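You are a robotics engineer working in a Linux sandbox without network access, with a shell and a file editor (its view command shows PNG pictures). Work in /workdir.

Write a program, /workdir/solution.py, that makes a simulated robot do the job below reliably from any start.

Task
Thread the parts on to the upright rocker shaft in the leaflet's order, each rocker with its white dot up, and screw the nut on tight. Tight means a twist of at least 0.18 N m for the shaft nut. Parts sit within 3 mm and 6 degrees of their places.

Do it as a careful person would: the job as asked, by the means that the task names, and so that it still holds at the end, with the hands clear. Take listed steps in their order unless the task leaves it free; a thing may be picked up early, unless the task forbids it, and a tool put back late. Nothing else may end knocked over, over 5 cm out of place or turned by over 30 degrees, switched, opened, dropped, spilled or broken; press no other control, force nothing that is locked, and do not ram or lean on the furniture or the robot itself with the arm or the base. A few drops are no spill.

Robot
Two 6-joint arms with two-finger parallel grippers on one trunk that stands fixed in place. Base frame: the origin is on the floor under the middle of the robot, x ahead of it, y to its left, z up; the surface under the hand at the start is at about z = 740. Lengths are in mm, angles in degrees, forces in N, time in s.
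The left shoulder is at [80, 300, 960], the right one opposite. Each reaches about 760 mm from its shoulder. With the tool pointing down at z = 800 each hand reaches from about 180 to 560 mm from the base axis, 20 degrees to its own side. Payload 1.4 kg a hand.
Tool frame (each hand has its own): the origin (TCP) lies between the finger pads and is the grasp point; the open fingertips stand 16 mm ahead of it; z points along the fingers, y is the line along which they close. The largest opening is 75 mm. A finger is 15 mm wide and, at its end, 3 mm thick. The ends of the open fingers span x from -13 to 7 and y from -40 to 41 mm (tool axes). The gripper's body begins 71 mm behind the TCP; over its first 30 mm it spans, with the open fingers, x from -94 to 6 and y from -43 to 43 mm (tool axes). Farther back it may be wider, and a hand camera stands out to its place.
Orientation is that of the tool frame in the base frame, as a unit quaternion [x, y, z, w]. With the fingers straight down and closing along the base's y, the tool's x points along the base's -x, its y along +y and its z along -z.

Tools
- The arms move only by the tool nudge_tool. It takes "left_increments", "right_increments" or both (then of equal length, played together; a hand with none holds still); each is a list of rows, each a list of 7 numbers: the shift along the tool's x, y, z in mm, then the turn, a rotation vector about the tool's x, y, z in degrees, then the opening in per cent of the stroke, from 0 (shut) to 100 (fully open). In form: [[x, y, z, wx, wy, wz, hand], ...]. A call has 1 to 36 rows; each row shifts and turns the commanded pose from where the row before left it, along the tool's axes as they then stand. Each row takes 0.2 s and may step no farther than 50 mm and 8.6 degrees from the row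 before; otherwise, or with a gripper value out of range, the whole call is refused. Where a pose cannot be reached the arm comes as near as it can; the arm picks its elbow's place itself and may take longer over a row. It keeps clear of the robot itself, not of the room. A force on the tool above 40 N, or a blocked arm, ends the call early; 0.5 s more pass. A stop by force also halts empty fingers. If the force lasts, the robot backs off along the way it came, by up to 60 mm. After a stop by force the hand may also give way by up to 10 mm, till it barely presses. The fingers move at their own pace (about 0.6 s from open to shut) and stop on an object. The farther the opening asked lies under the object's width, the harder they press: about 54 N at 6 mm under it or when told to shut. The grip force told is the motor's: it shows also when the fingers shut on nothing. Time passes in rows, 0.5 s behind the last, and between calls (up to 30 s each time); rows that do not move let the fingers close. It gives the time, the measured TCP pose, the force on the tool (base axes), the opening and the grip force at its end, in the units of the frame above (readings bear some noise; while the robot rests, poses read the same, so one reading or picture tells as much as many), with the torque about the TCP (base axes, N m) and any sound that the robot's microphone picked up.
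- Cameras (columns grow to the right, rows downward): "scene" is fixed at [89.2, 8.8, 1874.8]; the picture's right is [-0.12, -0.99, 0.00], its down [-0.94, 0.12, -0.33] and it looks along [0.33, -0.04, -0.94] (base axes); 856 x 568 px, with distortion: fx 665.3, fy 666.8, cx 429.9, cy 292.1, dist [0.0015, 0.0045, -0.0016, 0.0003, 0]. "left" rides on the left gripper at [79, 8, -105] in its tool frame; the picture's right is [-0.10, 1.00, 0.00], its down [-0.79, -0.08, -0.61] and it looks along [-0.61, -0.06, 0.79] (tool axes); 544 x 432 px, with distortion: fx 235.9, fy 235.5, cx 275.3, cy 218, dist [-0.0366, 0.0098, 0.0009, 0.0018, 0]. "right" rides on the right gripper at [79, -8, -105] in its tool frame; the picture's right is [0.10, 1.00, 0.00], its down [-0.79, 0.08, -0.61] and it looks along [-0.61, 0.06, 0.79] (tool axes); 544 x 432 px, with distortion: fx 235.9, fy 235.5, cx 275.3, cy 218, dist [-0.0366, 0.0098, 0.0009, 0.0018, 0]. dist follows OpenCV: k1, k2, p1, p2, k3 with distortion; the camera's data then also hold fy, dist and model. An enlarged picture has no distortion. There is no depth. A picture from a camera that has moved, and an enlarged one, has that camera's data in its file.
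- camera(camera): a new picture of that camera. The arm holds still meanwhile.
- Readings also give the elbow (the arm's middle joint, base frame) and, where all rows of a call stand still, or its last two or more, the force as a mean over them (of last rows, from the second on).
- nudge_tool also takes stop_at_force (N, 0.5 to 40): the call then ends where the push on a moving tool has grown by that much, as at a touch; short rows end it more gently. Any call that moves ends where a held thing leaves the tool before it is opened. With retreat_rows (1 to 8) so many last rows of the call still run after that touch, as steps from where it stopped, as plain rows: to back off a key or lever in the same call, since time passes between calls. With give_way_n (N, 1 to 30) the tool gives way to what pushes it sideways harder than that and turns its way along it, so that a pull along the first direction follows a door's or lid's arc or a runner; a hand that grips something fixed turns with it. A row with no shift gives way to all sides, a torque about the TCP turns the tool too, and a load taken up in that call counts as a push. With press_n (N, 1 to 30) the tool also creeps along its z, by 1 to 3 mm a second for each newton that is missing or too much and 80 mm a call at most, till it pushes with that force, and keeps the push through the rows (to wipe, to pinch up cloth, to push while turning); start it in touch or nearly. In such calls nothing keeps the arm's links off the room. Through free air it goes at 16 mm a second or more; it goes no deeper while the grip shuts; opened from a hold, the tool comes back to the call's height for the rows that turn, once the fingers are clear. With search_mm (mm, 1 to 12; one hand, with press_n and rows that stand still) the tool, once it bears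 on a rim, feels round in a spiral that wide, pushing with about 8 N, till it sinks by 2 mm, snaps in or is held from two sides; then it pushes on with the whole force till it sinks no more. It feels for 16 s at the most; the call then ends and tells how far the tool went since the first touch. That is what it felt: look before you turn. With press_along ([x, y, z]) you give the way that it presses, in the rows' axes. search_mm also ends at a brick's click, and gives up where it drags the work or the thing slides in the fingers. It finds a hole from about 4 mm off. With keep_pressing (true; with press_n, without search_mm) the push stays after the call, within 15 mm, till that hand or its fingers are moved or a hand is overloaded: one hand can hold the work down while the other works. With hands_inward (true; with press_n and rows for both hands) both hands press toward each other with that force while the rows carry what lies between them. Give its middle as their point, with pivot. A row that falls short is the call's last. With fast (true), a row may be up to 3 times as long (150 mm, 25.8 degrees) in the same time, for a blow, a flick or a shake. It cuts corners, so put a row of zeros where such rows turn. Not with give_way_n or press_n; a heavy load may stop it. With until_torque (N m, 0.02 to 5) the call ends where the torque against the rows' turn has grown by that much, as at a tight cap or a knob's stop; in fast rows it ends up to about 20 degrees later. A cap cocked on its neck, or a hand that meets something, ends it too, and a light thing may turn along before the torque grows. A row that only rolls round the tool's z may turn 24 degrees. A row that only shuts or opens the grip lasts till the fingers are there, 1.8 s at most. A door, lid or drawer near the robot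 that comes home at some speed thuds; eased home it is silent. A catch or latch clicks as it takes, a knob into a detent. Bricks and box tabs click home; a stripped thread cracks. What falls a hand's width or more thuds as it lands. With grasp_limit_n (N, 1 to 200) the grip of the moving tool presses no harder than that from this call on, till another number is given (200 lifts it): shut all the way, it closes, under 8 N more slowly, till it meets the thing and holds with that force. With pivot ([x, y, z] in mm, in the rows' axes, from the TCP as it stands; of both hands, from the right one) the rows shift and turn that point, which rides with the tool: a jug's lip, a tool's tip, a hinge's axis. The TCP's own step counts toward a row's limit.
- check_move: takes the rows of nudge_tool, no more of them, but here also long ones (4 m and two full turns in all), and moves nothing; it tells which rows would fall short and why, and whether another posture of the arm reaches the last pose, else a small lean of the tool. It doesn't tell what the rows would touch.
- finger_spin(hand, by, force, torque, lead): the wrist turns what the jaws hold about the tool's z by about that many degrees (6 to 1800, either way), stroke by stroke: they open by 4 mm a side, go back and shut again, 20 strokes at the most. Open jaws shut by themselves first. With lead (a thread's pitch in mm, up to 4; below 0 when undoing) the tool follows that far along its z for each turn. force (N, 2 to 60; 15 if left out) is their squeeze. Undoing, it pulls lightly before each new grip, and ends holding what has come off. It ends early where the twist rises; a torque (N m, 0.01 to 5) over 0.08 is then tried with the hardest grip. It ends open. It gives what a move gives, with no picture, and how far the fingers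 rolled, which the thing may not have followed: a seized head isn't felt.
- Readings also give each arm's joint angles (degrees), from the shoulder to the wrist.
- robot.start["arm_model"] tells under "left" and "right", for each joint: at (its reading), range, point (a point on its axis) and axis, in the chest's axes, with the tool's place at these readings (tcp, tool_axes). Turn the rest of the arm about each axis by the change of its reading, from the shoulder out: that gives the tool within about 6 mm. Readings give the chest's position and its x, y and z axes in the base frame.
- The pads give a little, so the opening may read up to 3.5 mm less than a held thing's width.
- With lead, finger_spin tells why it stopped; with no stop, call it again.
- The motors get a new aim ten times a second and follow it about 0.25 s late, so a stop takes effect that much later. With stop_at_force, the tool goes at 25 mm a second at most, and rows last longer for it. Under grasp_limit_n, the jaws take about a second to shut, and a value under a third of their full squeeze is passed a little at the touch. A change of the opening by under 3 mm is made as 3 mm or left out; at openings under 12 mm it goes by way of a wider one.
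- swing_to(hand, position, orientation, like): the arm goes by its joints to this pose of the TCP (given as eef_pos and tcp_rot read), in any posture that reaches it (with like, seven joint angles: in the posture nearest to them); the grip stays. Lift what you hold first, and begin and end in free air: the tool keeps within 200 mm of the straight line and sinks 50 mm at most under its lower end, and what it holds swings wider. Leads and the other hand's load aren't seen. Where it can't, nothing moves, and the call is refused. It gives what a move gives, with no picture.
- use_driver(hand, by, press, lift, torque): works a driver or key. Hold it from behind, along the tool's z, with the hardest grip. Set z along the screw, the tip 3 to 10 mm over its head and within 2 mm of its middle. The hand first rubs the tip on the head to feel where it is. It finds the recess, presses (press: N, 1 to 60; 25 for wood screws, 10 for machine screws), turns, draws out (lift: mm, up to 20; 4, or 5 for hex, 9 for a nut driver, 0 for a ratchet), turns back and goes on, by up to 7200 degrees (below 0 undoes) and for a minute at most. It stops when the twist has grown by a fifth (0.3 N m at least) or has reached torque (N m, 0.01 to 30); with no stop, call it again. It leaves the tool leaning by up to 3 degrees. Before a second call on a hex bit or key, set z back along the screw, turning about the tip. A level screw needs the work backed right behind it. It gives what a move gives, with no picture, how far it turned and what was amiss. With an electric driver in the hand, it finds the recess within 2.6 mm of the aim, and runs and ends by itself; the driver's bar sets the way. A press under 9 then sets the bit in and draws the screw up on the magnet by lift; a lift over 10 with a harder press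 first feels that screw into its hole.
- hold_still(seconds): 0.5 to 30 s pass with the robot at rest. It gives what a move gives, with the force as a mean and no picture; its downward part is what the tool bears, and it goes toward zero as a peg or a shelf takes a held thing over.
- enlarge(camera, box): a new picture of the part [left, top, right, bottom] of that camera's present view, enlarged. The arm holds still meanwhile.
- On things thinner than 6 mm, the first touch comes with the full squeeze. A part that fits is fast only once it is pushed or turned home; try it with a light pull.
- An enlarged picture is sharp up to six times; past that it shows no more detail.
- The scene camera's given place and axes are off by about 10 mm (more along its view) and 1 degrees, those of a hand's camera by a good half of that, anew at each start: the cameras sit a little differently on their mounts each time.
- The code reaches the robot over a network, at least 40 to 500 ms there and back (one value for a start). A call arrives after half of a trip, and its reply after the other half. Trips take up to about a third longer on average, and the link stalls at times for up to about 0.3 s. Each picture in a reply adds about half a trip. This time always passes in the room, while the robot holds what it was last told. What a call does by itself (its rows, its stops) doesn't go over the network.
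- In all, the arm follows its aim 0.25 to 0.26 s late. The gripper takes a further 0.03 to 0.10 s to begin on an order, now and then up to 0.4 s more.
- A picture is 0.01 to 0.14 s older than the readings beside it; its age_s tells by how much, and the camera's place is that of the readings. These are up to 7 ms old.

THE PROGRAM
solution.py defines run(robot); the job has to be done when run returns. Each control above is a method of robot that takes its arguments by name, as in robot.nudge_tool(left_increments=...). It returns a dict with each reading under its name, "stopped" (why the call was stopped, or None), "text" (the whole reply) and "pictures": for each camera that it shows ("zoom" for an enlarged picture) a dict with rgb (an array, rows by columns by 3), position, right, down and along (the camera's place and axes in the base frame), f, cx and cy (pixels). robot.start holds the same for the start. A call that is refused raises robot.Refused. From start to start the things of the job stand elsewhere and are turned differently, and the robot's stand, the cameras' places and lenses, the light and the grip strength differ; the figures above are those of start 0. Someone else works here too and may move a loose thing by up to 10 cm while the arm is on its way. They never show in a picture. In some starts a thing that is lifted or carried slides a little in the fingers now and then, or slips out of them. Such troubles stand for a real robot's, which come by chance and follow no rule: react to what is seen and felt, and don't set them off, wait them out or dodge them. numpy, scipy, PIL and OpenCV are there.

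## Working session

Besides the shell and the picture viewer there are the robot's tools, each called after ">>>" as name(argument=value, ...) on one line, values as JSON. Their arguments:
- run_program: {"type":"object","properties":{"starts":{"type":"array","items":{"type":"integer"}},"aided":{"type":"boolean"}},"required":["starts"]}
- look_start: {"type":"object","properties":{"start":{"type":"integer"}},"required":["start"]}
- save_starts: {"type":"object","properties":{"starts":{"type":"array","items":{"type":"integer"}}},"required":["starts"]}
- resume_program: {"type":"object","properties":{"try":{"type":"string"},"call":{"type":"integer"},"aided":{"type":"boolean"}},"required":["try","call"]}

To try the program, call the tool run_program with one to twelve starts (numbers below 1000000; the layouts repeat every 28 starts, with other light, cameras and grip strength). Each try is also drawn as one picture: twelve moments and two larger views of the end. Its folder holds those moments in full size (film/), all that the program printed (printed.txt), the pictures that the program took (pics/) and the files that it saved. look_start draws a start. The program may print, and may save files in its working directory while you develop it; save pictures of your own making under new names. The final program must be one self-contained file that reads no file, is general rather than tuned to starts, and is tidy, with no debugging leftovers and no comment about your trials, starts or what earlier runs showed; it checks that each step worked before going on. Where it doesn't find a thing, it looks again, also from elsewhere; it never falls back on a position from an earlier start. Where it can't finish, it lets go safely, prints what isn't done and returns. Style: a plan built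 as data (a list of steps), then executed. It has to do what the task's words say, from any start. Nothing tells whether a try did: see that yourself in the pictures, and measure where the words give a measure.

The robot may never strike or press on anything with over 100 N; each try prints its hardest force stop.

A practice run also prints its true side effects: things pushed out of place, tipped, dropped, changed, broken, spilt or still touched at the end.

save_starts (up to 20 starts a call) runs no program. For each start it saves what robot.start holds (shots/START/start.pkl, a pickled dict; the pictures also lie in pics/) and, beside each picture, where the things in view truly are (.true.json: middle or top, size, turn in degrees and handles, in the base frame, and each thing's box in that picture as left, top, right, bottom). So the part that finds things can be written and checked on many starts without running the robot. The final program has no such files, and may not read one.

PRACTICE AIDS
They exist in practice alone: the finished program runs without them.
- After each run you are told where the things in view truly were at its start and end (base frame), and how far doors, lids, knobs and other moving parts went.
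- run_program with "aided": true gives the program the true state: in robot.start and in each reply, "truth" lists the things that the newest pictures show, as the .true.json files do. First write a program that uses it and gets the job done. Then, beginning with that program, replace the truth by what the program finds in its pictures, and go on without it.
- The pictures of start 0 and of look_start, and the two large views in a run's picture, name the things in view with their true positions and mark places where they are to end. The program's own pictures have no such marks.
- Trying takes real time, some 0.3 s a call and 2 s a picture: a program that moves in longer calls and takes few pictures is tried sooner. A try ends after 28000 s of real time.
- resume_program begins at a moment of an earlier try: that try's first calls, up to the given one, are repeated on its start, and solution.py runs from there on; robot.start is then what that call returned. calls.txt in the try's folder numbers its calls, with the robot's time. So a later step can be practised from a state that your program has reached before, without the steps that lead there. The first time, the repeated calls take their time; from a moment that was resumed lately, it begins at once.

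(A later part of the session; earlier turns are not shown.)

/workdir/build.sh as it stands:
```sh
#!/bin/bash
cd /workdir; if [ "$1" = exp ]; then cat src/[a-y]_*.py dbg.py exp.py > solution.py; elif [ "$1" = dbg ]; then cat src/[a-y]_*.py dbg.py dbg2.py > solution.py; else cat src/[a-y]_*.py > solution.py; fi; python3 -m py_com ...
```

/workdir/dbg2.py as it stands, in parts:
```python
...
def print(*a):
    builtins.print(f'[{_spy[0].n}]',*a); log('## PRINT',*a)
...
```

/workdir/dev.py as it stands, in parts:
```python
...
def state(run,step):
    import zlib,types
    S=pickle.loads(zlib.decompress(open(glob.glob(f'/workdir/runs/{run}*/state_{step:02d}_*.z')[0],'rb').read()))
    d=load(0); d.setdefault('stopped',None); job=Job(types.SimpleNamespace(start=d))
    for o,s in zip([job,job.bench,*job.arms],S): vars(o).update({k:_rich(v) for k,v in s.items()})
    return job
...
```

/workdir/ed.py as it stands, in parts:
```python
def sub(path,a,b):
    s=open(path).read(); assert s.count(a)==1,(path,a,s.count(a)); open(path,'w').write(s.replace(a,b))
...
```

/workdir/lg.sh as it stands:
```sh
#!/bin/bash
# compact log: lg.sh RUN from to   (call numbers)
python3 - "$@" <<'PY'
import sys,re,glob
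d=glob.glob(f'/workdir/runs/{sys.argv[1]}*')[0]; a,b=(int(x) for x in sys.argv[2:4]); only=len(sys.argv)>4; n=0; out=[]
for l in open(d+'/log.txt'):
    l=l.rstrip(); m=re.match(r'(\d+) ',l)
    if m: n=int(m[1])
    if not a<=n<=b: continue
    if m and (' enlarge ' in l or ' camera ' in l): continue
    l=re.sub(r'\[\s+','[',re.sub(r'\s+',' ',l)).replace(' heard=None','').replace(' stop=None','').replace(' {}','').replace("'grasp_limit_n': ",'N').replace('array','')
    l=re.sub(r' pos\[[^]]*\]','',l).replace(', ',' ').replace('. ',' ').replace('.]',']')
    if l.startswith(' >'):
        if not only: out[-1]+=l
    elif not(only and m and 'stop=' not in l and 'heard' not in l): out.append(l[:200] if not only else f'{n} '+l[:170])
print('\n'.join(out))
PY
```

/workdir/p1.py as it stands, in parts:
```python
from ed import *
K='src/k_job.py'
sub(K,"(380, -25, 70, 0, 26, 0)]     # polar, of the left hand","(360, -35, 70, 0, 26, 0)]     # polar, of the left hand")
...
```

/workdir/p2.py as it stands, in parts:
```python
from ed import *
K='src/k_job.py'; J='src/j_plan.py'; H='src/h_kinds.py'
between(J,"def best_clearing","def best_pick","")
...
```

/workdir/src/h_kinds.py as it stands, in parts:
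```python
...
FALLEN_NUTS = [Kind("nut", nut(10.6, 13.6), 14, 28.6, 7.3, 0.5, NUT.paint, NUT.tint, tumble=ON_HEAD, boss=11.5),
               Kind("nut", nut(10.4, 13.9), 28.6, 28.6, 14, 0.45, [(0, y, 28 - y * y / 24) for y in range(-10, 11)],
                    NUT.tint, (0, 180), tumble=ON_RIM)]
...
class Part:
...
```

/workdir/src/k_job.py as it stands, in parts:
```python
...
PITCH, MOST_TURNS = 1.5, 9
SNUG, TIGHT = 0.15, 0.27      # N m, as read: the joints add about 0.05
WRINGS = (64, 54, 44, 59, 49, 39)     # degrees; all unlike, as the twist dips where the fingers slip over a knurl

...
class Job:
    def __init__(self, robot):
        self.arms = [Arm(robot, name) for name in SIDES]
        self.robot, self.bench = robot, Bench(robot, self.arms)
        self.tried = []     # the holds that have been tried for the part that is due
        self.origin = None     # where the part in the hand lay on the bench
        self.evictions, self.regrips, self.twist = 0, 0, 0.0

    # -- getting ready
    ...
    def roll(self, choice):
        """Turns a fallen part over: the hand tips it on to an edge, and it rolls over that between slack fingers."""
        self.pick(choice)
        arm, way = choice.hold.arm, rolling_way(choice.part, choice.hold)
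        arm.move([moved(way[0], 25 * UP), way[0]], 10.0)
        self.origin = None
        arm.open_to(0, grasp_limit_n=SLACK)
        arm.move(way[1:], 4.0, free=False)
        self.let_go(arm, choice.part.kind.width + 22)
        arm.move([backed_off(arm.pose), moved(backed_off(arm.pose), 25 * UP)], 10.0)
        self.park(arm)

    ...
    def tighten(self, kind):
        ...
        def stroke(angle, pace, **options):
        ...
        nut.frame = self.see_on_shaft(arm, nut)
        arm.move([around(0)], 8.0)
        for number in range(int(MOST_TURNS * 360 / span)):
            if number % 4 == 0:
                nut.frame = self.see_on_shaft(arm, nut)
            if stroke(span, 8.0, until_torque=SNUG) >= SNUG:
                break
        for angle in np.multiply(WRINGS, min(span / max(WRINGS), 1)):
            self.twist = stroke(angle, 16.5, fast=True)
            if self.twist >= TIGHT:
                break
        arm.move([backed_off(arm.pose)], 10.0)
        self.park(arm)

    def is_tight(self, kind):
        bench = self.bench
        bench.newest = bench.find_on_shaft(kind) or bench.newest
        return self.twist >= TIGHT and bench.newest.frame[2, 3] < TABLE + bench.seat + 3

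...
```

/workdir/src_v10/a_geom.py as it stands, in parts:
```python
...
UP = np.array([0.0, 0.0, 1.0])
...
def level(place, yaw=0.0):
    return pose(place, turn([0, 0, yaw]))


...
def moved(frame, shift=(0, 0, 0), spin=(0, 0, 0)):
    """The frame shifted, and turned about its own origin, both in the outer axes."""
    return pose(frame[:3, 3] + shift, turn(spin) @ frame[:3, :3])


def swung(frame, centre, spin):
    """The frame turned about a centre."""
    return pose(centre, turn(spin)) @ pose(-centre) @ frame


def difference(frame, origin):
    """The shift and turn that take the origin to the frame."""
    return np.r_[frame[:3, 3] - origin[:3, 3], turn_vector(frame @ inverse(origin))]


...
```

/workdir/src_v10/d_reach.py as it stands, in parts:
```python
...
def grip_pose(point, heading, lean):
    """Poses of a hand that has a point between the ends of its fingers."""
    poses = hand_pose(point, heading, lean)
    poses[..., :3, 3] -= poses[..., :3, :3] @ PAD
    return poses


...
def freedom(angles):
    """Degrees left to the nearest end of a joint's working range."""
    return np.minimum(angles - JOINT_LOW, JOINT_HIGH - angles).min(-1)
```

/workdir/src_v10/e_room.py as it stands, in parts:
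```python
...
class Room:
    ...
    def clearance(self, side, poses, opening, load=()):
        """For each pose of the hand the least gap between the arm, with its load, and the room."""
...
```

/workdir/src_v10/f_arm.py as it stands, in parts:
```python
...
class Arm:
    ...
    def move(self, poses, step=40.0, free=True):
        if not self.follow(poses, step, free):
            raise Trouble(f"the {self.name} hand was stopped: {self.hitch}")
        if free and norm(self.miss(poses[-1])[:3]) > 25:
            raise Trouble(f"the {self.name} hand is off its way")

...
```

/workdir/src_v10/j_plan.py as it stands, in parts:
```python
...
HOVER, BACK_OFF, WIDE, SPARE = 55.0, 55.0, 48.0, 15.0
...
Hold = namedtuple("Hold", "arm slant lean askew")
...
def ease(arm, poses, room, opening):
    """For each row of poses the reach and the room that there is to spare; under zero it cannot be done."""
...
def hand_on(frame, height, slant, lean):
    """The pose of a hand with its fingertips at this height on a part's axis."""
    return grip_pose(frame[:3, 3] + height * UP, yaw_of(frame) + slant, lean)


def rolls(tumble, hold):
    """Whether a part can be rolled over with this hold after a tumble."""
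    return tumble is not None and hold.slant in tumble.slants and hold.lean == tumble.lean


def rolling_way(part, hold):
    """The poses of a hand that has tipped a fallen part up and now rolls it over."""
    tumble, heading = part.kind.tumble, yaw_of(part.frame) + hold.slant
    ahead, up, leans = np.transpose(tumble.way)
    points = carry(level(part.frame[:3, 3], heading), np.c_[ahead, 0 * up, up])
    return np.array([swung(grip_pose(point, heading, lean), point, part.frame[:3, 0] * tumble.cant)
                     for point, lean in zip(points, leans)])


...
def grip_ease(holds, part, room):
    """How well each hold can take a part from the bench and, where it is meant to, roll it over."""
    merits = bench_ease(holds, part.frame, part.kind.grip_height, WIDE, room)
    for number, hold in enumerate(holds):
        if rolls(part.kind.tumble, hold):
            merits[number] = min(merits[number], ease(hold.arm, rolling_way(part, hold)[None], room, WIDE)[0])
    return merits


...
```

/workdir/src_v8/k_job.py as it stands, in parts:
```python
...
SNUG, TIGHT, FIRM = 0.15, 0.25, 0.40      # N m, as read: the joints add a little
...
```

View /workdir/runs/082_start393/film.png

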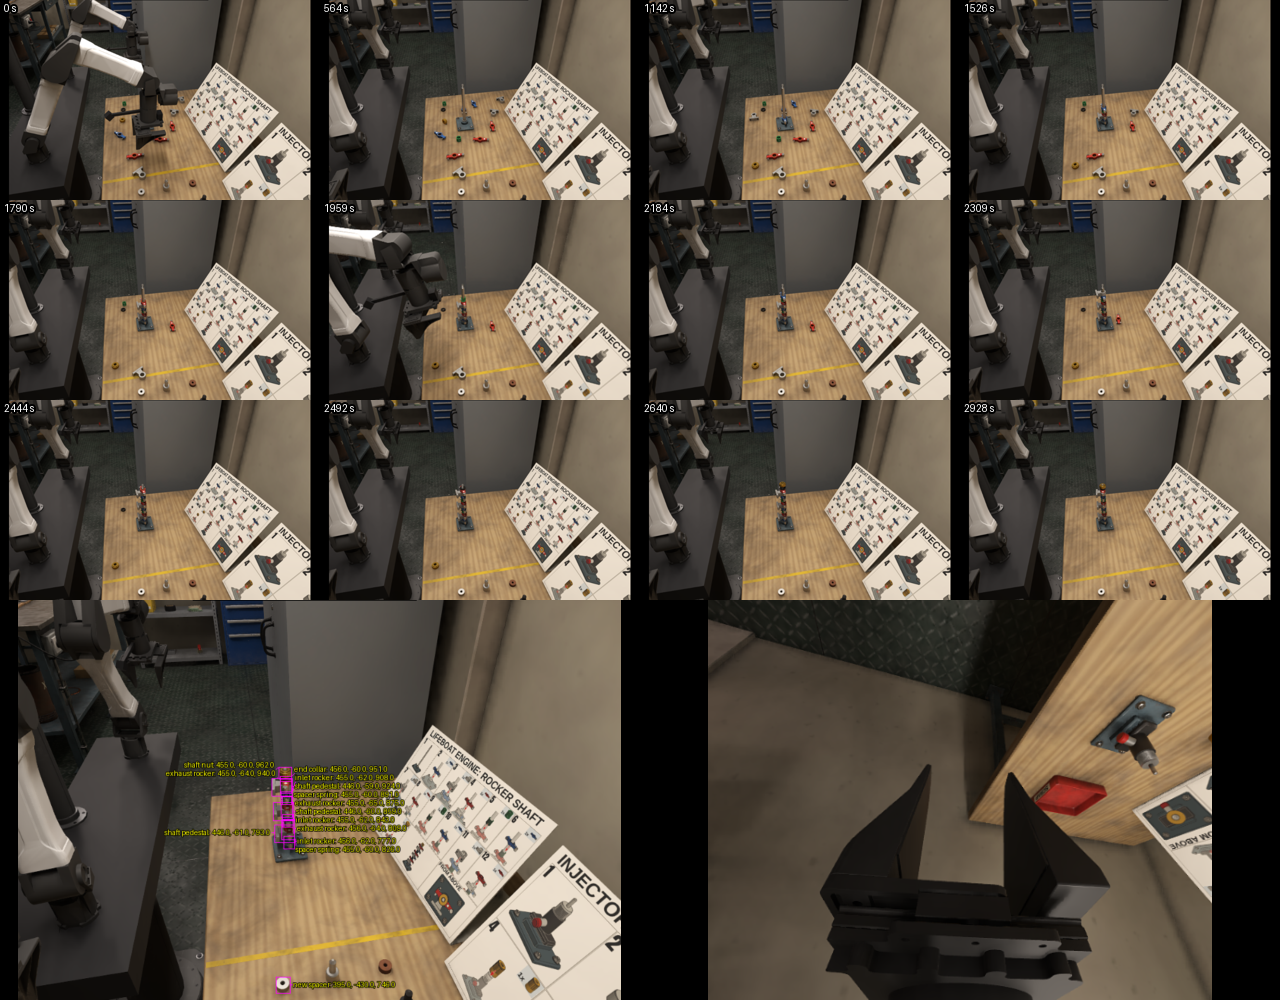

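```bash
cd /workdir && L=runs/082_start393/log.txt; grep -n "choice" $L | head -8 | cut -c1-150; sed -n '176,184p;284,292p;392,398p' $L | cut -c1-220; sed -n 40,80p dev.py | cut -c1-220; sed -n 120,180p src/f_arm.py
```

```text
124:## choice roll nut [350.  20.] -7 left (45, -30, 0) m2.8 (15.0, 0.0, 0.0, 0.0, 0.0) cpu6.4
166:## choice roll nut [355.   7.] -144 left (180, -18, 0) m5.2 (15.0, 0.0, 0.0, 0.0, 0.0) cpu0.0
268:## choice roll nut [352.   8.] -143 left (180, -18, 0) m5.9 (15.0, 0.0, 0.0, 0.0, 0.0) cpu0.0
375:## choice roll nut [360.  -1.] -143 left (180, -18, 0) m2.2 (15.0, 0.0, 0.0, 0.0, 0.0) cpu4.8
488:## choice lay nut [358.  -1.] -144 right (180, 30, 0) m2.0 (array([ 312., -270.]), -120) cpu4.8
547:## choice roll nut [ 309. -265.] -120 right (180, -18, 0) m7.3 (15.0, 0.0, 0.0, 0.0, 0.0) cpu0.0
728:## choice take blue inlet rocker [333. -89.] 132 right (172, 25, 8) m11.0 (9.3, 66.3, 82.1, 60.0, 0.0) cpu0.7
823:## choice lay pedestal [582. 152.] 84 left (-90, 30, 0) m4.9 (array([310.,  62.]), 0) cpu4.5
# fit d040 see_on_bench q0.85 d [ 2.   1.4  0.5 -0.  -0.1  0.2] 
78 t260.8 left rows3 g64 {} pos[355.2, -22.9, 769.1] o47.6 gf0.1 F[-0.2, -0.4, 0.8] T[0.03, 0.01, -0.03] heard=None stop=None
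   > come_down miss [-0.1 -0.4  0.4  0.  -0.1  0.1] free 28
79 t262.0 left rows1 g0 {'grasp_limit_n': 200} pos[354.6, -22.4, 767.7] o26.0 gf50.9 F[0.9, -0.9, 0.7] T[0.02, 0.03, -0.01] heard=None stop=None
80 t264.1 left rows7 g0 {} pos[354.5, -20.6, 820.2] o26.0 gf50.9 F[-0.4, 0.2, -2.5] T[-0.04, -0.03, 0.02] heard=None stop=None
   > pick miss [ 0.5 -1.4  2.5 -0.4 -0.1 -0.2] free 19
81 t267.4 left rows19 g0 {} pos[446.4, 54.2, 805.9] o26.0 gf50.9 F[4.6, -1.1, -0.3] T[-0.07, -0.04, 0.04] heard=None stop=stopped in row 13 (left hand): the arm was blocked (forearm on something outside); the commanded p
# extra {'the left forearm leant on something, up to 43 N': '', 'hardest press of base, trunk or arm so far': '40 N'}
   > roll miss [-103.7  -83.1  -43.4   14.3   -5.6  -16.1] free 14
   > come_down miss [ 0.2 -0.4 -1.2 -0.1 -0.1  0. ] free 28
119 t420.8 left rows1 g0 {'grasp_limit_n': 200} pos[350.0, -22.5, 768.8] o26.5 gf50.6 F[-1.6, 0.5, 1.7] T[0.04, 0.0, 0.02] heard=None stop=None
# extra {'hardest press of base, trunk or arm so far': '40 N'}
120 t423.0 left rows7 g0 {} pos[351.2, -21.5, 822.8] o26.5 gf51.1 F[-3.7, 2.1, -1.2] T[0.01, -0.03, 0.04] heard=None stop=None
# extra {'hardest press of base, trunk or arm so far': '40 N'}
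   > pick miss [-0.7 -0.6  1.   0.  -0.1 -0.1] free 20
121 t425.2 left rows19 g0 {} pos[383.4, 8.0, 808.9] o26.5 gf51.0 F[-1.2, 1.9, -0.7] T[-0.04, 0.13, -0.04] heard=None stop=stopped in row 8 (left hand): the arm was blocked; the commanded pose is now the measured one
# extra {'the left forearm leant on something, up to 27 N': '', 'hardest press of base, trunk or arm so far': '40 N'}
   > roll miss [-44.5 -38.4 -42.8  23.3 -27.3  -6.3] free 14
159 t582.5 left rows1 g0 {'grasp_limit_n': 200} pos[358.5, -33.3, 768.7] o26.5 gf51.1 F[2.9, -1.2, 0.7] T[0.0, 0.0, 0.03] heard=None stop=None
# extra {'hardest press of base, trunk or arm so far': '40 N'}
160 t584.6 left rows7 g0 {} pos[358.7, -31.8, 822.6] o26.5 gf51.4 F[-0.3, -0.1, -2.4] T[-0.01, -0.01, -0.01] heard=None stop=None
# extra {'hardest press of base, trunk or arm so far': '40 N'}
   > pick miss [ 0.2 -1.1  1.1 -0.5  0.   0.2] free 17
161 t587.9 left rows19 g0 {} pos[458.6, 46.9, 809.5] o26.5 gf51.2 F[7.3, -4.0, -1.5] T[0.07, 0.07, 0.04] heard=None stop=stopped in row 13 (left hand): the arm was blocked (forearm on something outside); the commanded po
# extra {'the left forearm leant on something, up to 46 N': '', 'hardest press of base, trunk or arm so far': '42 N'}
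    if isinstance(x,list): return [_rich(y) for y in x]
    return x
def state(run,step):
    import zlib,types
    S=pickle.loads(zlib.decompress(open(glob.glob(f'/workdir/runs/{run}*/state_{step:02d}_*.z')[0],'rb').read()))
    d=load(0); d.setdefault('stopped',None); job=Job(types.SimpleNamespace(start=d))
    for o,s in zip([job,job.bench,*job.arms],S): vars(o).update({k:_rich(v) for k,v in s.items()})
    return job
def pic_files(run):
    import re
    d=glob.glob(f'/workdir/runs/{run}*')[0]
    calls=[int(l.split()[0]) for l in open(d+'/log.txt') if re.match(r'\d+ (camera|enlarge) ',l)]
    fs=sorted(glob.glob(d+'/pics/*.png'),key=lambda f:int(f.split('/')[-1].split('_')[0]))
    return dict(zip(calls[::-1],fs[::-1]))
def scene_pic(run,call,b):
    p=Picture(shot(pic_files(run)[call])); p.frame=b.correction@p.frame; return p
def tilt_of(frame): return np.degrees(np.arccos(np.clip(frame[2,2],-1,1)))
        """For each pose the degrees left to the end of a joint, or the millimetres left to the robot's own body."""
        readings = self.readings_for(poses)
        spare = body_gap(self.side, readings)
        readings[:, 2, 3] += 5
        return np.minimum(freedom(posture(self.side, readings)[0]), spare)

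    # -- moving

    def send(self, rows, **options):
        for first in range(0, len(rows), 36):
            self.take(self.robot.nudge_tool(**{self.name + "_increments": rows[first:first + 36]}, **options))
            if self.hitch:
                break
        if self.adrift:
            self.aim = self.reading.copy()
        return not self.hitch

    def rows_to(self, aim, step, fast):
        change = difference(aim, self.aim)
        count = int(max(norm(change[:3]) / step, norm(change[3:]) / (25 if fast else min(step / 2, 8.5)))) + 1
        rows = []
        for _ in range(count):
            back = self.aim[:3, :3].T
            rows.append([*(back @ change[:3] / count).tolist(), *(back @ change[3:] / count).tolist(), self.grip])
            self.aim = moved(self.aim, change[:3] / count, change[3:] / count)
        return rows

    def rest(self, count=1):
        return [[0.0] * 6 + [self.grip]] * count

    def leading(self, reading):
        """The aim that brings the hand to a reading against the friction of the joints."""
        signs = np.array([-self.side, 1, 1, 1, self.side, -self.side])
        lead = error_rates(self.side, reading)[:, :6] @ (signs * self.ways * friction(self.side, reading))
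        return moved(reading, lead[:3], lead[3:])

    def follow(self, poses, step=40.0, free=True, **options):
        """Goes through true poses; False after a stop. A free move also shows where the robot's own aim lies."""
        readings = self.readings_for(np.array(poses))
        rows = []
        for reading, way in zip(readings, np.diff(posture(self.side, np.array([self.reading, *readings]))[0], axis=0)):
            self.ways = np.clip(self.ways + way / 0.12, -1, 1)
            rows += self.rows_to(self.leading(reading), step, "fast" in options)
        if not self.send(rows + self.rest(), **options):
            return False
        if free:
            lag = difference(self.leading(self.reading), self.aim) * (1.0 if self.adrift else 0.3)
            self.aim, self.adrift = moved(self.aim, lag[:3], lag[3:]), False
        return True

    def move(self, poses, step=40.0, free=True):
        if not self.follow(poses, step, free):
            raise Trouble(f"the {self.name} hand was stopped: {self.hitch}")
        if free and norm(self.miss(poses[-1])[:3]) > 25:
            raise Trouble(f"the {self.name} hand is off its way")

    def glide(self, stops):
        """Goes through polar stops that are known to be in free air."""
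        self.move(from_polar(self.side, sweep(np.array([to_polar(self.side, self.pose), *stops]), 28.0))[1:])

    def wring(self, poses, **options):
```

```bash
cd /workdir && python3 - <<'E'
from ed import sub
p='src/j_plan.py'
sub(p,'''def rolling_way(part, hold):
    """The poses of a hand that has tipped a fallen part up and now rolls it over."""''','''def rolling_ways(part, hold):
    """The poses of a hand that tips a fallen part up in the air and sets it down, and those that roll it over."""''')
sub(p,'''    return np.array([swung(grip_pose(point, heading, lean), point, part.frame[:3, 0] * tumble.cant)
                     for point, lean in zip(points, leans)])
''','''    rolling = [swung(grip_pose(point, heading, lean), point, part.frame[:3, 0] * tumble.cant)
               for point, lean in zip(points, leans)]
    lifted = hand_on(part.frame, part.kind.grip_height + HOVER, hold.slant, hold.lean)
    changes = np.linspace(0, difference(moved(rolling[0], 25 * UP), lifted), 8)[1:]
    return [moved(lifted, change[:3], change[3:]) for change in changes] + rolling[:1], rolling[1:]
''')
sub(p,'''            merits[number] = min(merits[number], ease(hold.arm, rolling_way(part, hold)[None], room, WIDE)[0])
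''','''            way = np.vstack(rolling_ways(part, hold))
            merits[number] = min(merits[number], ease(hold.arm, way[None], room, WIDE)[0])
''')
sub(p,'''        if rolls(part.kind.tumble, hold):
            way''','''        if rolls(part.kind.tumble, hold) and merits[number] > 0:
            way''')
p='src/k_job.py'
sub(p,'''        arm, way = choice.hold.arm, rolling_way(choice.part, choice.hold)
        arm.move([moved(way[0], 25 * UP), way[0]], 10.0)
''','''        arm, (tipping, rolling) = choice.hold.arm, rolling_ways(choice.part, choice.hold)
        arm.move(tipping, 10.0)
''')
sub(p,"arm.move(way[1:], 4.0, free=False)","arm.move(rolling, 4.0, free=False)")
sub(p,'''SNUG, TIGHT = 0.15, 0.27      # N m, as read: the joints add about 0.05
''','''SNUG, FIRM, TIGHT = 0.15, 0.24, 0.27      # N m, as read: the joints add about 0.05
''')
sub(p,'''        self.evictions, self.regrips, self.twist = 0, 0, 0.0
''','''        self.twists = [0.0, 0.0]     # at the end of the last two strokes on the nut
        self.evictions = self.regrips = 0
''')
sub(p,'''            self.twist = stroke(angle, 16.5, fast=True)
            if self.twist >= TIGHT:
''','''            self.twists = [self.twists[1], stroke(angle, 16.5, fast=True)]
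            if self.has_twist():
''')
sub(p,'''    def is_tight(self, kind):
''','''    def has_twist(self):
        """Whether one reading shows the twist with much to spare, or two running with a little."""
        return self.twists[1] >= TIGHT or min(self.twists) >= FIRM

    def is_tight(self, kind):
''')
sub(p,"return self.twist >= TIGHT and bench","return self.has_twist() and bench")
E
grep -n "twist\b\|rolling_way\b" dbg.py dbg2.py exp_*.py src/*.py | cut -c1-140
cat > t105.py <<'E'
from dev import *
job=state('082_start393',3); b=job.bench; arm=job.arms[0]
p=Part(FALLEN_NUTS[1],level([355,7,740],36)); h=Hold(arm,0,-18,0)
room=b.room([q for q in b.parts if q.kind.name!='nut'])
w=np.vstack(rolling_ways(p,h)); print(room.clearance(arm.side,w,48), arm.freedom(w))
E
python3 t105.py
```

```text
exp_spr.py:15:    arm, way = choice.hold.arm, rolling_way(choice.part, choice.hold); back=inverse(choice.part.frame); o=[None]
src/f_arm.py:98:        twist = sign * error_rates(self.side, readings) @ self.error
src/f_arm.py:100:        result[..., :3, 3] += twist[..., :3]
src/f_arm.py:101:        result[..., :3, :3] = Rotation.from_rotvec(twist[..., 3:], degrees=True).as_matrix() @ poses[..., :3, :3]
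src/f_arm.py:181:        """Turns the load clockwise through these poses; gives the twist at the end, or that which stopped it."""
src/k_job.py:10:WRINGS = (64, 54, 44, 59, 49, 39)     # degrees; all unlike, as the twist dips where the fingers slip over a knurl
src/k_job.py:423:        """Runs the nut down stroke by stroke until it is snug, and then turns it on until the twist is there.
src/k_job.py:438:            twist = arm.wring(around(steps_between(0, angle, pace), 1.0), **options)
src/k_job.py:443:            return twist
src/k_job.py:456:            if self.has_twist():
src/k_job.py:461:    def has_twist(self):
src/k_job.py:462:        """Whether one reading shows the twist with much to spare, or two running with a little."""
src/k_job.py:468:        return self.has_twist() and bench.newest.frame[2, 3] < TABLE + bench.seat + 3
[-15.4  -22.77  -4.25  17.55  19.16  26.09  36.11  17.03  20.21] [23.25 26.46 28.63 29.5  25.33 20.51 14.57 14.49 16.51]
```

```bash
cd /workdir; awk 'length>120{print FILENAME": "FNR}' src/*.py; ./build.sh dbg; cat exp_head.py >> solution.py; python3 -m py_compile solution.py; cat exp_flip.py exp_drop.py | cut -c1-200
```

```text
def experiment(job):
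    b=job.bench; b.parts=[]; b.strangers=[]; b.survey(); b.strangers=[]
    for n in range(8):
        b.survey(); P=[p for p in b.parts if p.kind.name.startswith('blue')]
        if not P: break
        if P[0].kind.face_up:
            log('## IS UP'); P[0].kind=copy.copy(P[0].kind); P[0].kind.face_up=False
        c=choose(b,job.arms,P,[])
        if not job.attempt(c.how,getattr(job,c.how),c): job.recover()
_pk=Job.park
def pk(self,arm):
    _pk(self,arm); self.bench.overview(); log('## NOW',[t for t in near_truth(self.bench.plate[:3,3],500) if t[0]=='inl' and t[3]<770])
Job.park=pk

def experiment(job):
    b=job.bench; rng=np.random.default_rng(int(abs(b.plate[0,3]*100))+1)
    def odd(): return [t for t in near_truth(b.plate[:3,3],600) if t[0] in('inl','exh','sha') and t[5]]
    for n in range(22):
        b.survey(afresh=True)
        for _ in range(4):
            F=[p for p in b.parts if p.kind.tumble]
            if not F: break
            def fix():
                c=choose(b,job.arms,F[-1:],[]); getattr(job,c.how)(c)
            if not job.attempt('fix',fix): job.recover()
            b.survey(); log('## FIXED',odd(),len(b.parts),'call',_spy[0].n)
        P=[p for p in b.parts if p.kind.sides and not p.kind.tumble and 110<b.away(p.frame)<260 and b.room().inland(p.frame)>110]
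        if not P: break
        p=P[rng.integers(len(P))]
        holds=holds_of(p.kind.sides,job.arms,range(15,46,10)); e=pick_eases(b,[p],holds)[0]
        if e.max()<3: continue
        c=Choice(1,'take',p,holds[e.argmax()],None); arm=c.hold.arm
        def act():
            job.pick(c); at=arm.pose[:3,3]; ahead=np.cross(arm.pose[:3,1],UP)
            for _ in range(12):
                h=rng.uniform(0,50); r=rng.uniform(40,75)*rng.choice([-1,1]); T=moved(arm.pose,h*UP,ahead*r)
                if ease(arm,T[None,None],b.room(),48)[0]>5: arm.travel(T,b.room()); break
            else: r=0
            job.let_go(arm,WIDE); job.park(arm); b.overview()
            log('## DROP',p.kind.name,round(h+55),round(r),at[:2].round(),odd(),'call',_spy[0].n)
        if not job.attempt('drop',act): job.recover()
```

>>> run_program(starts=[393,1017,1005], aided=true)

```text
start 393: the program ran to its end; ended at 2311 s after 1010 calls; force stops 0; side effects: none; picture: runs/084_start393/film.png
truly, at the start (base frame, mm): inlet rocker middle [328.0, -122.0, 747.0], turned 132.0 degrees; shaft pedestal middle [619.0, -9.0, 749.0], turned 156.0 degrees; exhaust rocker middle [390.0, -262.0, 747.0], turned 1.0 degrees; spacer spring middle [364.0, 125.0, 750.0], turned -72.0 degrees; inlet rocker middle [527.0, 100.0, 747.0], turned 99.0 degrees; shaft pedestal middle [402.0, -357.0, 749.0], turned -149.0 degrees; exhaust rocker middle [513.0, -189.0, 747.0], turned -13.0 degrees; spacer spring middle [414.0, -168.0, 750.0], turned 9.0 degrees; inlet rocker middle [464.0, 54.0, 747.0], turned 90.0 degrees; shaft pedestal middle [692.0, 101.0, 749.0], turned -168.0 degrees; exhaust rocker middle [586.0, -106.0, 747.0], turned 84.0 degrees; end collar middle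 [355.0, 78.0, 744.0], turned -51.0 degrees; shaft nut middle [347.0, -16.0, 747.0], turned -24.0 degrees; new spacer middle [395.0, -430.0, 746.0], turned 90.0 degrees; new nozzle middle [485.0, -430.0, 767.0], turned 90.0 degrees; rusty spacer middle [585.0, -430.0, 746.0], turned 90.0 degrees
truly, at the end (base frame, mm): inlet rocker middle [456.0, -62.0, 777.0], turned -88.0 degrees; shaft pedestal middle [446.0, -60.0, 925.0], turned -90.0 degrees; exhaust rocker middle [455.0, -65.0, 809.0], turned -89.0 degrees; spacer spring middle [455.0, -60.0, 826.0], turned -145.0 degrees; inlet rocker middle [456.0, -62.0, 843.0], turned -88.0 degrees; shaft pedestal middle [446.0, -61.0, 793.0], turned -88.0 degrees; exhaust rocker middle [456.0, -64.0, 875.0], turned -89.0 degrees; spacer spring middle [455.0, -60.0, 892.0], turned -57.0 degrees; inlet rocker middle [456.0, -62.0, 909.0], turned -88.0 degrees; shaft pedestal middle [445.0, -60.0, 859.0], turned -89.0 degrees; exhaust rocker middle [456.0, -64.0, 941.0], turned -89.0 degrees; end collar middle [455.0, -60.0, 952.0], turned -119.0 degrees; shaft nut middle [455.0, -60.0, 963.0], turned -105.0 degrees; new spacer middle [395.0, -430.0, 746.0], turned 90.0 degrees
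truly, parts that move: right spares cupboard door turns from 0 (shut) to 105 (open) degrees: 0 at the start, 0 to 0 on the way, 0 at the end
[340] thread on a red exhaust rocker: the left hand was stopped: stopped in row 5 (left hand): the held thing left the tool; the commanded pose is now the measured one
[382] thread on a red exhaust rocker: the red exhaust rocker is not where it lay
[1010] cpu 548

start 1017: the program ran to its end; ended at 1929 s after 796 calls; force stops 0; side effects: none; picture: runs/084_start1017/film.png
truly, at the start (base frame, mm): inlet rocker middle [436.0, -27.0, 747.0], turned -11.0 degrees; shaft pedestal middle [424.0, 88.0, 749.0], turned 128.0 degrees; exhaust rocker middle [302.0, -415.0, 747.0], turned -175.0 degrees; spacer spring middle [413.0, -231.0, 750.0], turned -126.0 degrees; inlet rocker middle [328.0, 109.0, 747.0], turned -30.0 degrees; shaft pedestal middle [530.0, -5.0, 749.0], turned -129.0 degrees; exhaust rocker middle [625.0, -350.0, 747.0], turned -175.0 degrees; spacer spring middle [275.0, -120.0, 750.0], turned 34.0 degrees; inlet rocker middle [433.0, -298.0, 747.0], turned 54.0 degrees; shaft pedestal middle [531.0, 105.0, 749.0], turned -73.0 degrees; exhaust rocker middle [260.0, -257.0, 747.0], turned -58.0 degrees; end collar middle [336.0, 9.0, 744.0], turned 131.0 degrees; shaft nut middle [498.0, -144.0, 747.0], turned 81.0 degrees; new nozzle middle [435.0, -480.0, 767.0], turned 90.0 degrees; new spacer middle [345.0, -480.0, 746.0], turned 90.0 degrees; rusty spacer middle [535.0, -480.0, 746.0], turned 90.0 degrees
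truly, at the end (base frame, mm): inlet rocker middle [406.0, -113.0, 777.0], turned -90.0 degrees; shaft pedestal middle [396.0, -110.0, 925.0], turned -90.0 degrees; exhaust rocker middle [405.0, -114.0, 875.0], turned -90.0 degrees; spacer spring middle [405.0, -110.0, 826.0], turned -136.0 degrees; inlet rocker middle [406.0, -112.0, 843.0], turned -90.0 degrees; shaft pedestal middle [396.0, -110.0, 793.0], turned -90.0 degrees; exhaust rocker middle [405.0, -114.0, 941.0], turned -90.0 degrees; spacer spring middle [405.0, -110.0, 892.0], turned -37.0 degrees; inlet rocker middle [406.0, -112.0, 909.0], turned -90.0 degrees; shaft pedestal middle [395.0, -110.0, 859.0], turned -90.0 degrees; exhaust rocker middle [406.0, -115.0, 809.0], turned -89.0 degrees; end collar middle [405.0, -110.0, 952.0], turned 62.0 degrees; shaft nut middle [405.0, -110.0, 963.0], turned -5.0 degrees; new spacer middle [345.0, -480.0, 746.0], turned 90.0 degrees; right spares cupboard door middle [479.0, 538.0, 920.0], turned to 0.0 degrees (shut 0.0, open 105.0); new nozzle middle [435.0, -480.0, 767.0], turned 90.0 degrees
truly, parts that move: right spares cupboard door turns from 0 (shut) to 105 (open) degrees: 0 at the start, 0 to 0 on the way, 0 at the end
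[102] lost [270.  56. 740.] 90
[269] thread on a blue inlet rocker: the left hand was stopped: stopped in row 6 (left hand): the held thing left the tool; the commanded pose is now the measured one
[796] cpu 418

start 1005: the program ran to its end; ended at 1759 s after 771 calls; force stops 0; side effects: none; picture: runs/084_start1005/film.png
truly, at the start (base frame, mm): inlet rocker middle [239.0, -186.0, 747.0], turned 79.0 degrees; shaft pedestal middle [254.0, 118.0, 749.0], turned 173.0 degrees; exhaust rocker middle [384.0, -236.0, 747.0], turned -177.0 degrees; spacer spring middle [460.0, -21.0, 750.0], turned -88.0 degrees; inlet rocker middle [294.0, -62.0, 747.0], turned 99.0 degrees; shaft pedestal middle [586.0, -123.0, 749.0], turned -25.0 degrees; exhaust rocker middle [298.0, -445.0, 747.0], turned 87.0 degrees; spacer spring middle [545.0, -28.0, 750.0], turned 41.0 degrees; inlet rocker middle [490.0, -150.0, 747.0], turned 73.0 degrees; shaft pedestal middle [387.0, -1.0, 749.0], turned -27.0 degrees; exhaust rocker middle [513.0, 98.0, 747.0], turned -165.0 degrees; end collar middle [451.0, -294.0, 744.0], turned -30.0 degrees; shaft nut middle [505.0, -327.0, 747.0], turned -150.0 degrees; new nozzle middle [435.0, -480.0, 767.0], turned 90.0 degrees; new spacer middle [345.0, -480.0, 746.0], turned 90.0 degrees; rusty spacer middle [535.0, -480.0, 746.0], turned 90.0 degrees
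truly, at the end (base frame, mm): inlet rocker middle [405.0, -112.0, 909.0], turned -89.0 degrees; shaft pedestal middle [396.0, -110.0, 925.0], turned -90.0 degrees; exhaust rocker middle [406.0, -114.0, 809.0], turned -88.0 degrees; spacer spring middle [405.0, -110.0, 826.0], turned -109.0 degrees; inlet rocker middle [406.0, -112.0, 843.0], turned -89.0 degrees; shaft pedestal middle [396.0, -110.0, 859.0], turned -90.0 degrees; exhaust rocker middle [406.0, -114.0, 941.0], turned -90.0 degrees; spacer spring middle [405.0, -110.0, 892.0], turned 30.0 degrees; inlet rocker middle [405.0, -112.0, 777.0], turned -91.0 degrees; shaft pedestal middle [396.0, -110.0, 793.0], turned -89.0 degrees; exhaust rocker middle [406.0, -114.0, 875.0], turned -89.0 degrees; end collar middle [405.0, -110.0, 952.0], turned -36.0 degrees; shaft nut middle [405.0, -110.0, 963.0], turned -48.0 degrees; new spacer middle [345.0, -480.0, 746.0], turned 90.0 degrees; right spares cupboard door middle [479.0, 538.0, 920.0], turned to 0.0 degrees (shut 0.0, open 105.0); new nozzle middle [435.0, -480.0, 767.0], turned 90.0 degrees
truly, parts that move: right spares cupboard door turns from 0 (shut) to 105 (open) degrees: 0 at the start, 0 to 0 on the way, 0 at the end
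[70] lost [ 494. -328.  740.] 90
[95] thread on a blue inlet rocker: the blue inlet rocker is not where it lay
[597] start the nut on its thread: the right hand does not get to its place
[599] withdraw: the right hand is off its way
[771] cpu 371
```

```bash
cd /workdir && for r in runs/084*; do echo == $r; grep -n "choice.* nut\|Q scene\|lump.*nut\|leant" $r/log.txt | cut -c1-130 | tail -22;  grep "stack nut" $r/log.txt | awk '{print substr($0,length($0)-32)}' | tail -1; done; ./lg.sh 084_start1005 584 602 | cut -c1-190
```

```text
== runs/084_start1005
26:## lump [ 520. -320.] ('nut', array([ 519., -320.]), -5, 0)
127:## lump [ 520. -320.] ('nut', array([ 519., -320.]), -4, 0)
130:Q scene 0 [(0.81, 1), (0.52, 0), (0.39, 1)]
131:## choice roll nut [ 519. -320.] -4 right (90, -30, 0) m4.7 (15.0, 0.0, 0.0, 0.0, 0.0) cpu0.0
169:Q scene 90 [(0.43, 0), (0.4, 0), (0.73, 1)]
1178:## lump [ 572. -634.] ('nut FALLEN16', array([ 587., -629.]), 53, 0)
1197:## choice push nut [ 587. -629.] 53 right (285, 40, 0) m0.0 [-11.  89.  28.] cpu4.2
1262:## lump [ 504. -320.] ('nut FALLEN16', array([ 508., -323.]), -98, 0)
1263:## choice lay nut [ 508. -323.] -98 right (8, 25, 8) m2.0 (array([ 400., -264.]), -30) cpu3.6
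1301:## lump [ 402. -262.] ('nut FALLEN16', array([ 400., -263.]), -30, 0)
1302:## choice roll nut [ 400. -263.] -30 right (0, -18, 0) m7.4 (15.0, 0.0, 0.0, 0.0, 0.0) cpu0.0
1330:## lump [ 396. -256.] ('nut', array([ 394., -258.]), -2, 0)
1331:## choice take nut [ 394. -258.] -2 right (15, 30, 0) m17.1 (13.3, 43.7, -6.3, 30.0, 0.0) cpu0.1
.0, 0), ('sha', 963.0, -48.0, 0)]
== runs/084_start1017
33:## lump [ 492. -144.] ('nut', array([ 491., -145.]), 0, 0)
128:## lump [ 492. -144.] ('nut', array([ 491., -145.]), -1, 0)
134:Q scene 0 [(0.83, 1), (0.43, 0), (0.49, 1)]
135:## choice lay nut [ 491. -145.] -1 right (60, 30, 0) m1.0 (array([266.,  56.]), 0) cpu1.7
170:## lump [272.  56.] ('nut', array([270.,  57.]), 1, 0)
176:Q scene 0 [(0.87, 1), (0.5, 0), (0.4, 1)]
177:## choice roll nut [270.  57.] 1 left (255, -30, 0) m3.9 (15.0, 0.0, 0.0, 0.0, 0.0) cpu1.9
228:Q scene 90 [(0.35, 1), (0.38, 1), (0.43, 1)]
1253:## lump [266.  56.] ('nut FALLEN16', array([266.,  59.]), 75, 0)
1290:## choice lay nut [266.  59.] 75 left (180, 30, 0) m2.0 (array([ 276., -110.]), 90) cpu4.1
1322:## lump [ 270. -112.] ('nut FALLEN16', array([ 269., -110.]), 89, 0)
1326:## choice roll nut [ 269. -110.] 89 right (0, -18, 0) m7.3 (15.0, 0.0, 0.0, 0.0, 0.0) cpu0.0
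1355:## lump [ 272. -122.] ('nut', array([ 269., -120.]), 3, 0)
1356:## choice take nut [ 269. -120.] 3 right (75, 30, 0) m17.1 (13.3, 44.3, -5.7, 30.0, 0.0) cpu0.1
2.0, 0), ('sha', 963.0, -5.0, 0)]
== runs/084_start393
279:## lump [312.  70.] ('nut FALLEN16', array([313.,  63.]), -120, 0)
282:Q scene 90 [(0.34, 1), (0.34, 0), (0.74, 1)]
283:## choice lay nut [313.  63.] -120 right (180, 30, 0) m2.0 (array([ 312., -270.]), -120) cpu2.9
314:## lump [ 312. -266.] ('nut FALLEN16', array([ 313., -269.]), 60, 0)
317:Q scene 90 [(0.36, 1), (0.31, 0), (0.66, 1)]
318:## choice lay nut [ 313. -269.] 60 right (0, 30, 0) m2.0 (array([310.,  64.]), 60) cpu3.6
350:## lump [312.  72.] ('nut FALLEN16', array([312.,  64.]), -121, 0)
353:Q scene 90 [(0.33, 1), (0.28, 0), (0.78, 1)]
354:## choice lay nut [312.  64.] -121 right (180, 30, 0) m2.0 (array([ 312., -272.]), -120) cpu2.7
385:## lump [ 306. -264.] ('nut FALLEN16', array([ 306., -266.]), 61, 0)
388:Q scene 90 [(0.38, 1), (0.24, 0), (0.68, 1)]
389:## choice lay nut [ 306. -266.] 61 right (0, 25, 0) m2.0 (array([310.,  64.]), 60) cpu3.4
421:## lump [312.  70.] ('nut FALLEN16', array([313.,  61.]), -120, 0)
424:Q scene 90 [(0.38, 1), (0.3, 0), (0.8, 1)]
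425:## choice lay nut [313.  61.] -120 right (180, 30, 0) m2.0 (array([ 312., -272.]), -120) cpu3.4
456:## lump [ 312. -268.] ('nut FALLEN16', array([ 313., -271.]), 61, 0)
690:## lump [ 312. -268.] ('nut FALLEN16', array([ 313., -271.]), 61, 0)
784:## lump [ 312. -268.] ('nut FALLEN16', array([ 313., -271.]), 61, 0)
1279:## lump [ 312. -268.] ('nut FALLEN16', array([ 313., -271.]), 61, 0)
1685:## choice roll nut [ 313. -271.] 61 right (0, -18, 0) m7.3 (15.0, 0.0, 0.0, 0.0, 0.0) cpu0.0
1714:## lump [ 308. -272.] ('nut', array([ 308., -274.]), 2, 0)
1715:## choice take nut [ 308. -274.] 2 right (60, 30, 0) m17.0 (13.3, 49.6, -0.4, 30.0, 0.0) cpu0.1
0, 0), ('sha', 963.0, -105.0, 0)]
585 t1292.3 right rows26 g100 o75.0 gf0.1 F[2.2 -0.2 1.0] T[0.04 0.06 -0.05] > glide miss [-0.5 2.2 1.2 0.2 0.1 -0.1] free 9
## choice push nut [587 -629] 53 right (285 40 0) m0.0 [-11 89 28] cpu4.2
586 t1297.7 right rows1 g64 {N200} o48.0 gf0.1 F[1.1 0.4 -0.1] T[0.04 0.01 0.03]
587 t1303.8 right rows26 g64 o48.0 gf0.0 F[-5.3 3.6 -0.3] T[-0.02 -0.01 -0.03] > come_down miss [0.6 -1.4 3.1 -0.2 -0.1 0.1] free 20
# fit d226 see_on_bench q0.75 d [-6.1 -17.4 0.7 -0 -0.1 4.4]
589 t1305.5 right rows1 g0 o0.0 gf41.9 F[-4.7 4.0 -0.2] T[-0.02 -0.01 -0.07]
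590 t1307.5 right rows6 g0 o0.0 gf41.8 F[-4.5 5.3 2.8] T[-0.03 0.02 -0.06] > come_down miss [-6.7 -0.3 -10.6 0.4 1.3 0.1] free 26
# fit d227 see_on_bench q0.43 d [-0 -0 0.1 0 -0 0.4]
592 t1309.4 right rows4 g0 o0.0 gf42.3 F[-3.2 3.5 4.1] T[-0.07 0.01 -0.06] > come_down miss [-7.2 7 -15.2 1.6 2.6 -0.3] free 27
593 t1310.5 right rows2 g0 o0.0 gf42.2 F[-0.3 0.0 2.6] T[-0.06 -0.03 0.05] > come_down miss [-9.2 5.6 -14.2 1.7 2.5 -0.2] free 27
594 t1311.7 right rows2 g0 o0.0 gf42.0 F[2.3 -1.6 5.0] T[0.09 0.14 0.03] > come_down miss [-9.3 6.4 -13.2 1.8 2.6 -0.1] free 27
595 t1312.8 right rows2 g0 o0.0 gf42.3 F[-2.7 2.0 5.6] T[0.04 0.05 0.05] > come_down miss [-9.1 6.6 -12.4 1.9 2.7 -0.1] free 27
596 t1313.9 right rows2 g0 o0.0 gf42.4 F[-3.7 1.2 4.3] T[-0.05 -0.07 0.04] > come_down miss [-8.5 6.4 -12.6 1.9 2.2 0.1] free 27
597 t1315.3 right rows3 g0 o0.0 gf42.1 F[0.4 -0.6 5.9] T[-0.07 0.01 -0.01] > come_down miss [-7.5 8.1 -12.1 1.8 2.3 0.1] free 27
## PRINT start the nut on its thread: the right hand does not get to its place
598 t1316.2 right rows1 g0 o0.0 gf42.5 F[-0.2 -1.2 6.1] T[-0.05 0.04 -0.01]
599 t1319.1 right rows11 g0 o0.0 gf41.8 F[2.0 -2.5 -1.4] T[-0.01 0.01 0.02] > withdraw miss [12.2 -10.1 24.7 -3.7 -4.8 -0 ] free 21
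## PRINT withdraw: the right hand is off its way
600 t1320.1 right rows1 g0 o0.0 gf42.1 F[2.6 -1.6 -1.3] T[-0.02 -0.01 -0.01]
601 t1326.1 right rows26 g0 o0.0 gf42.4 F[1.5 -1.6 1.3] T[-0.05 -0.02 0.01] > park miss [-1.3 0.2 -12.7 -2.4 -3.2 -0.1] free 17
```

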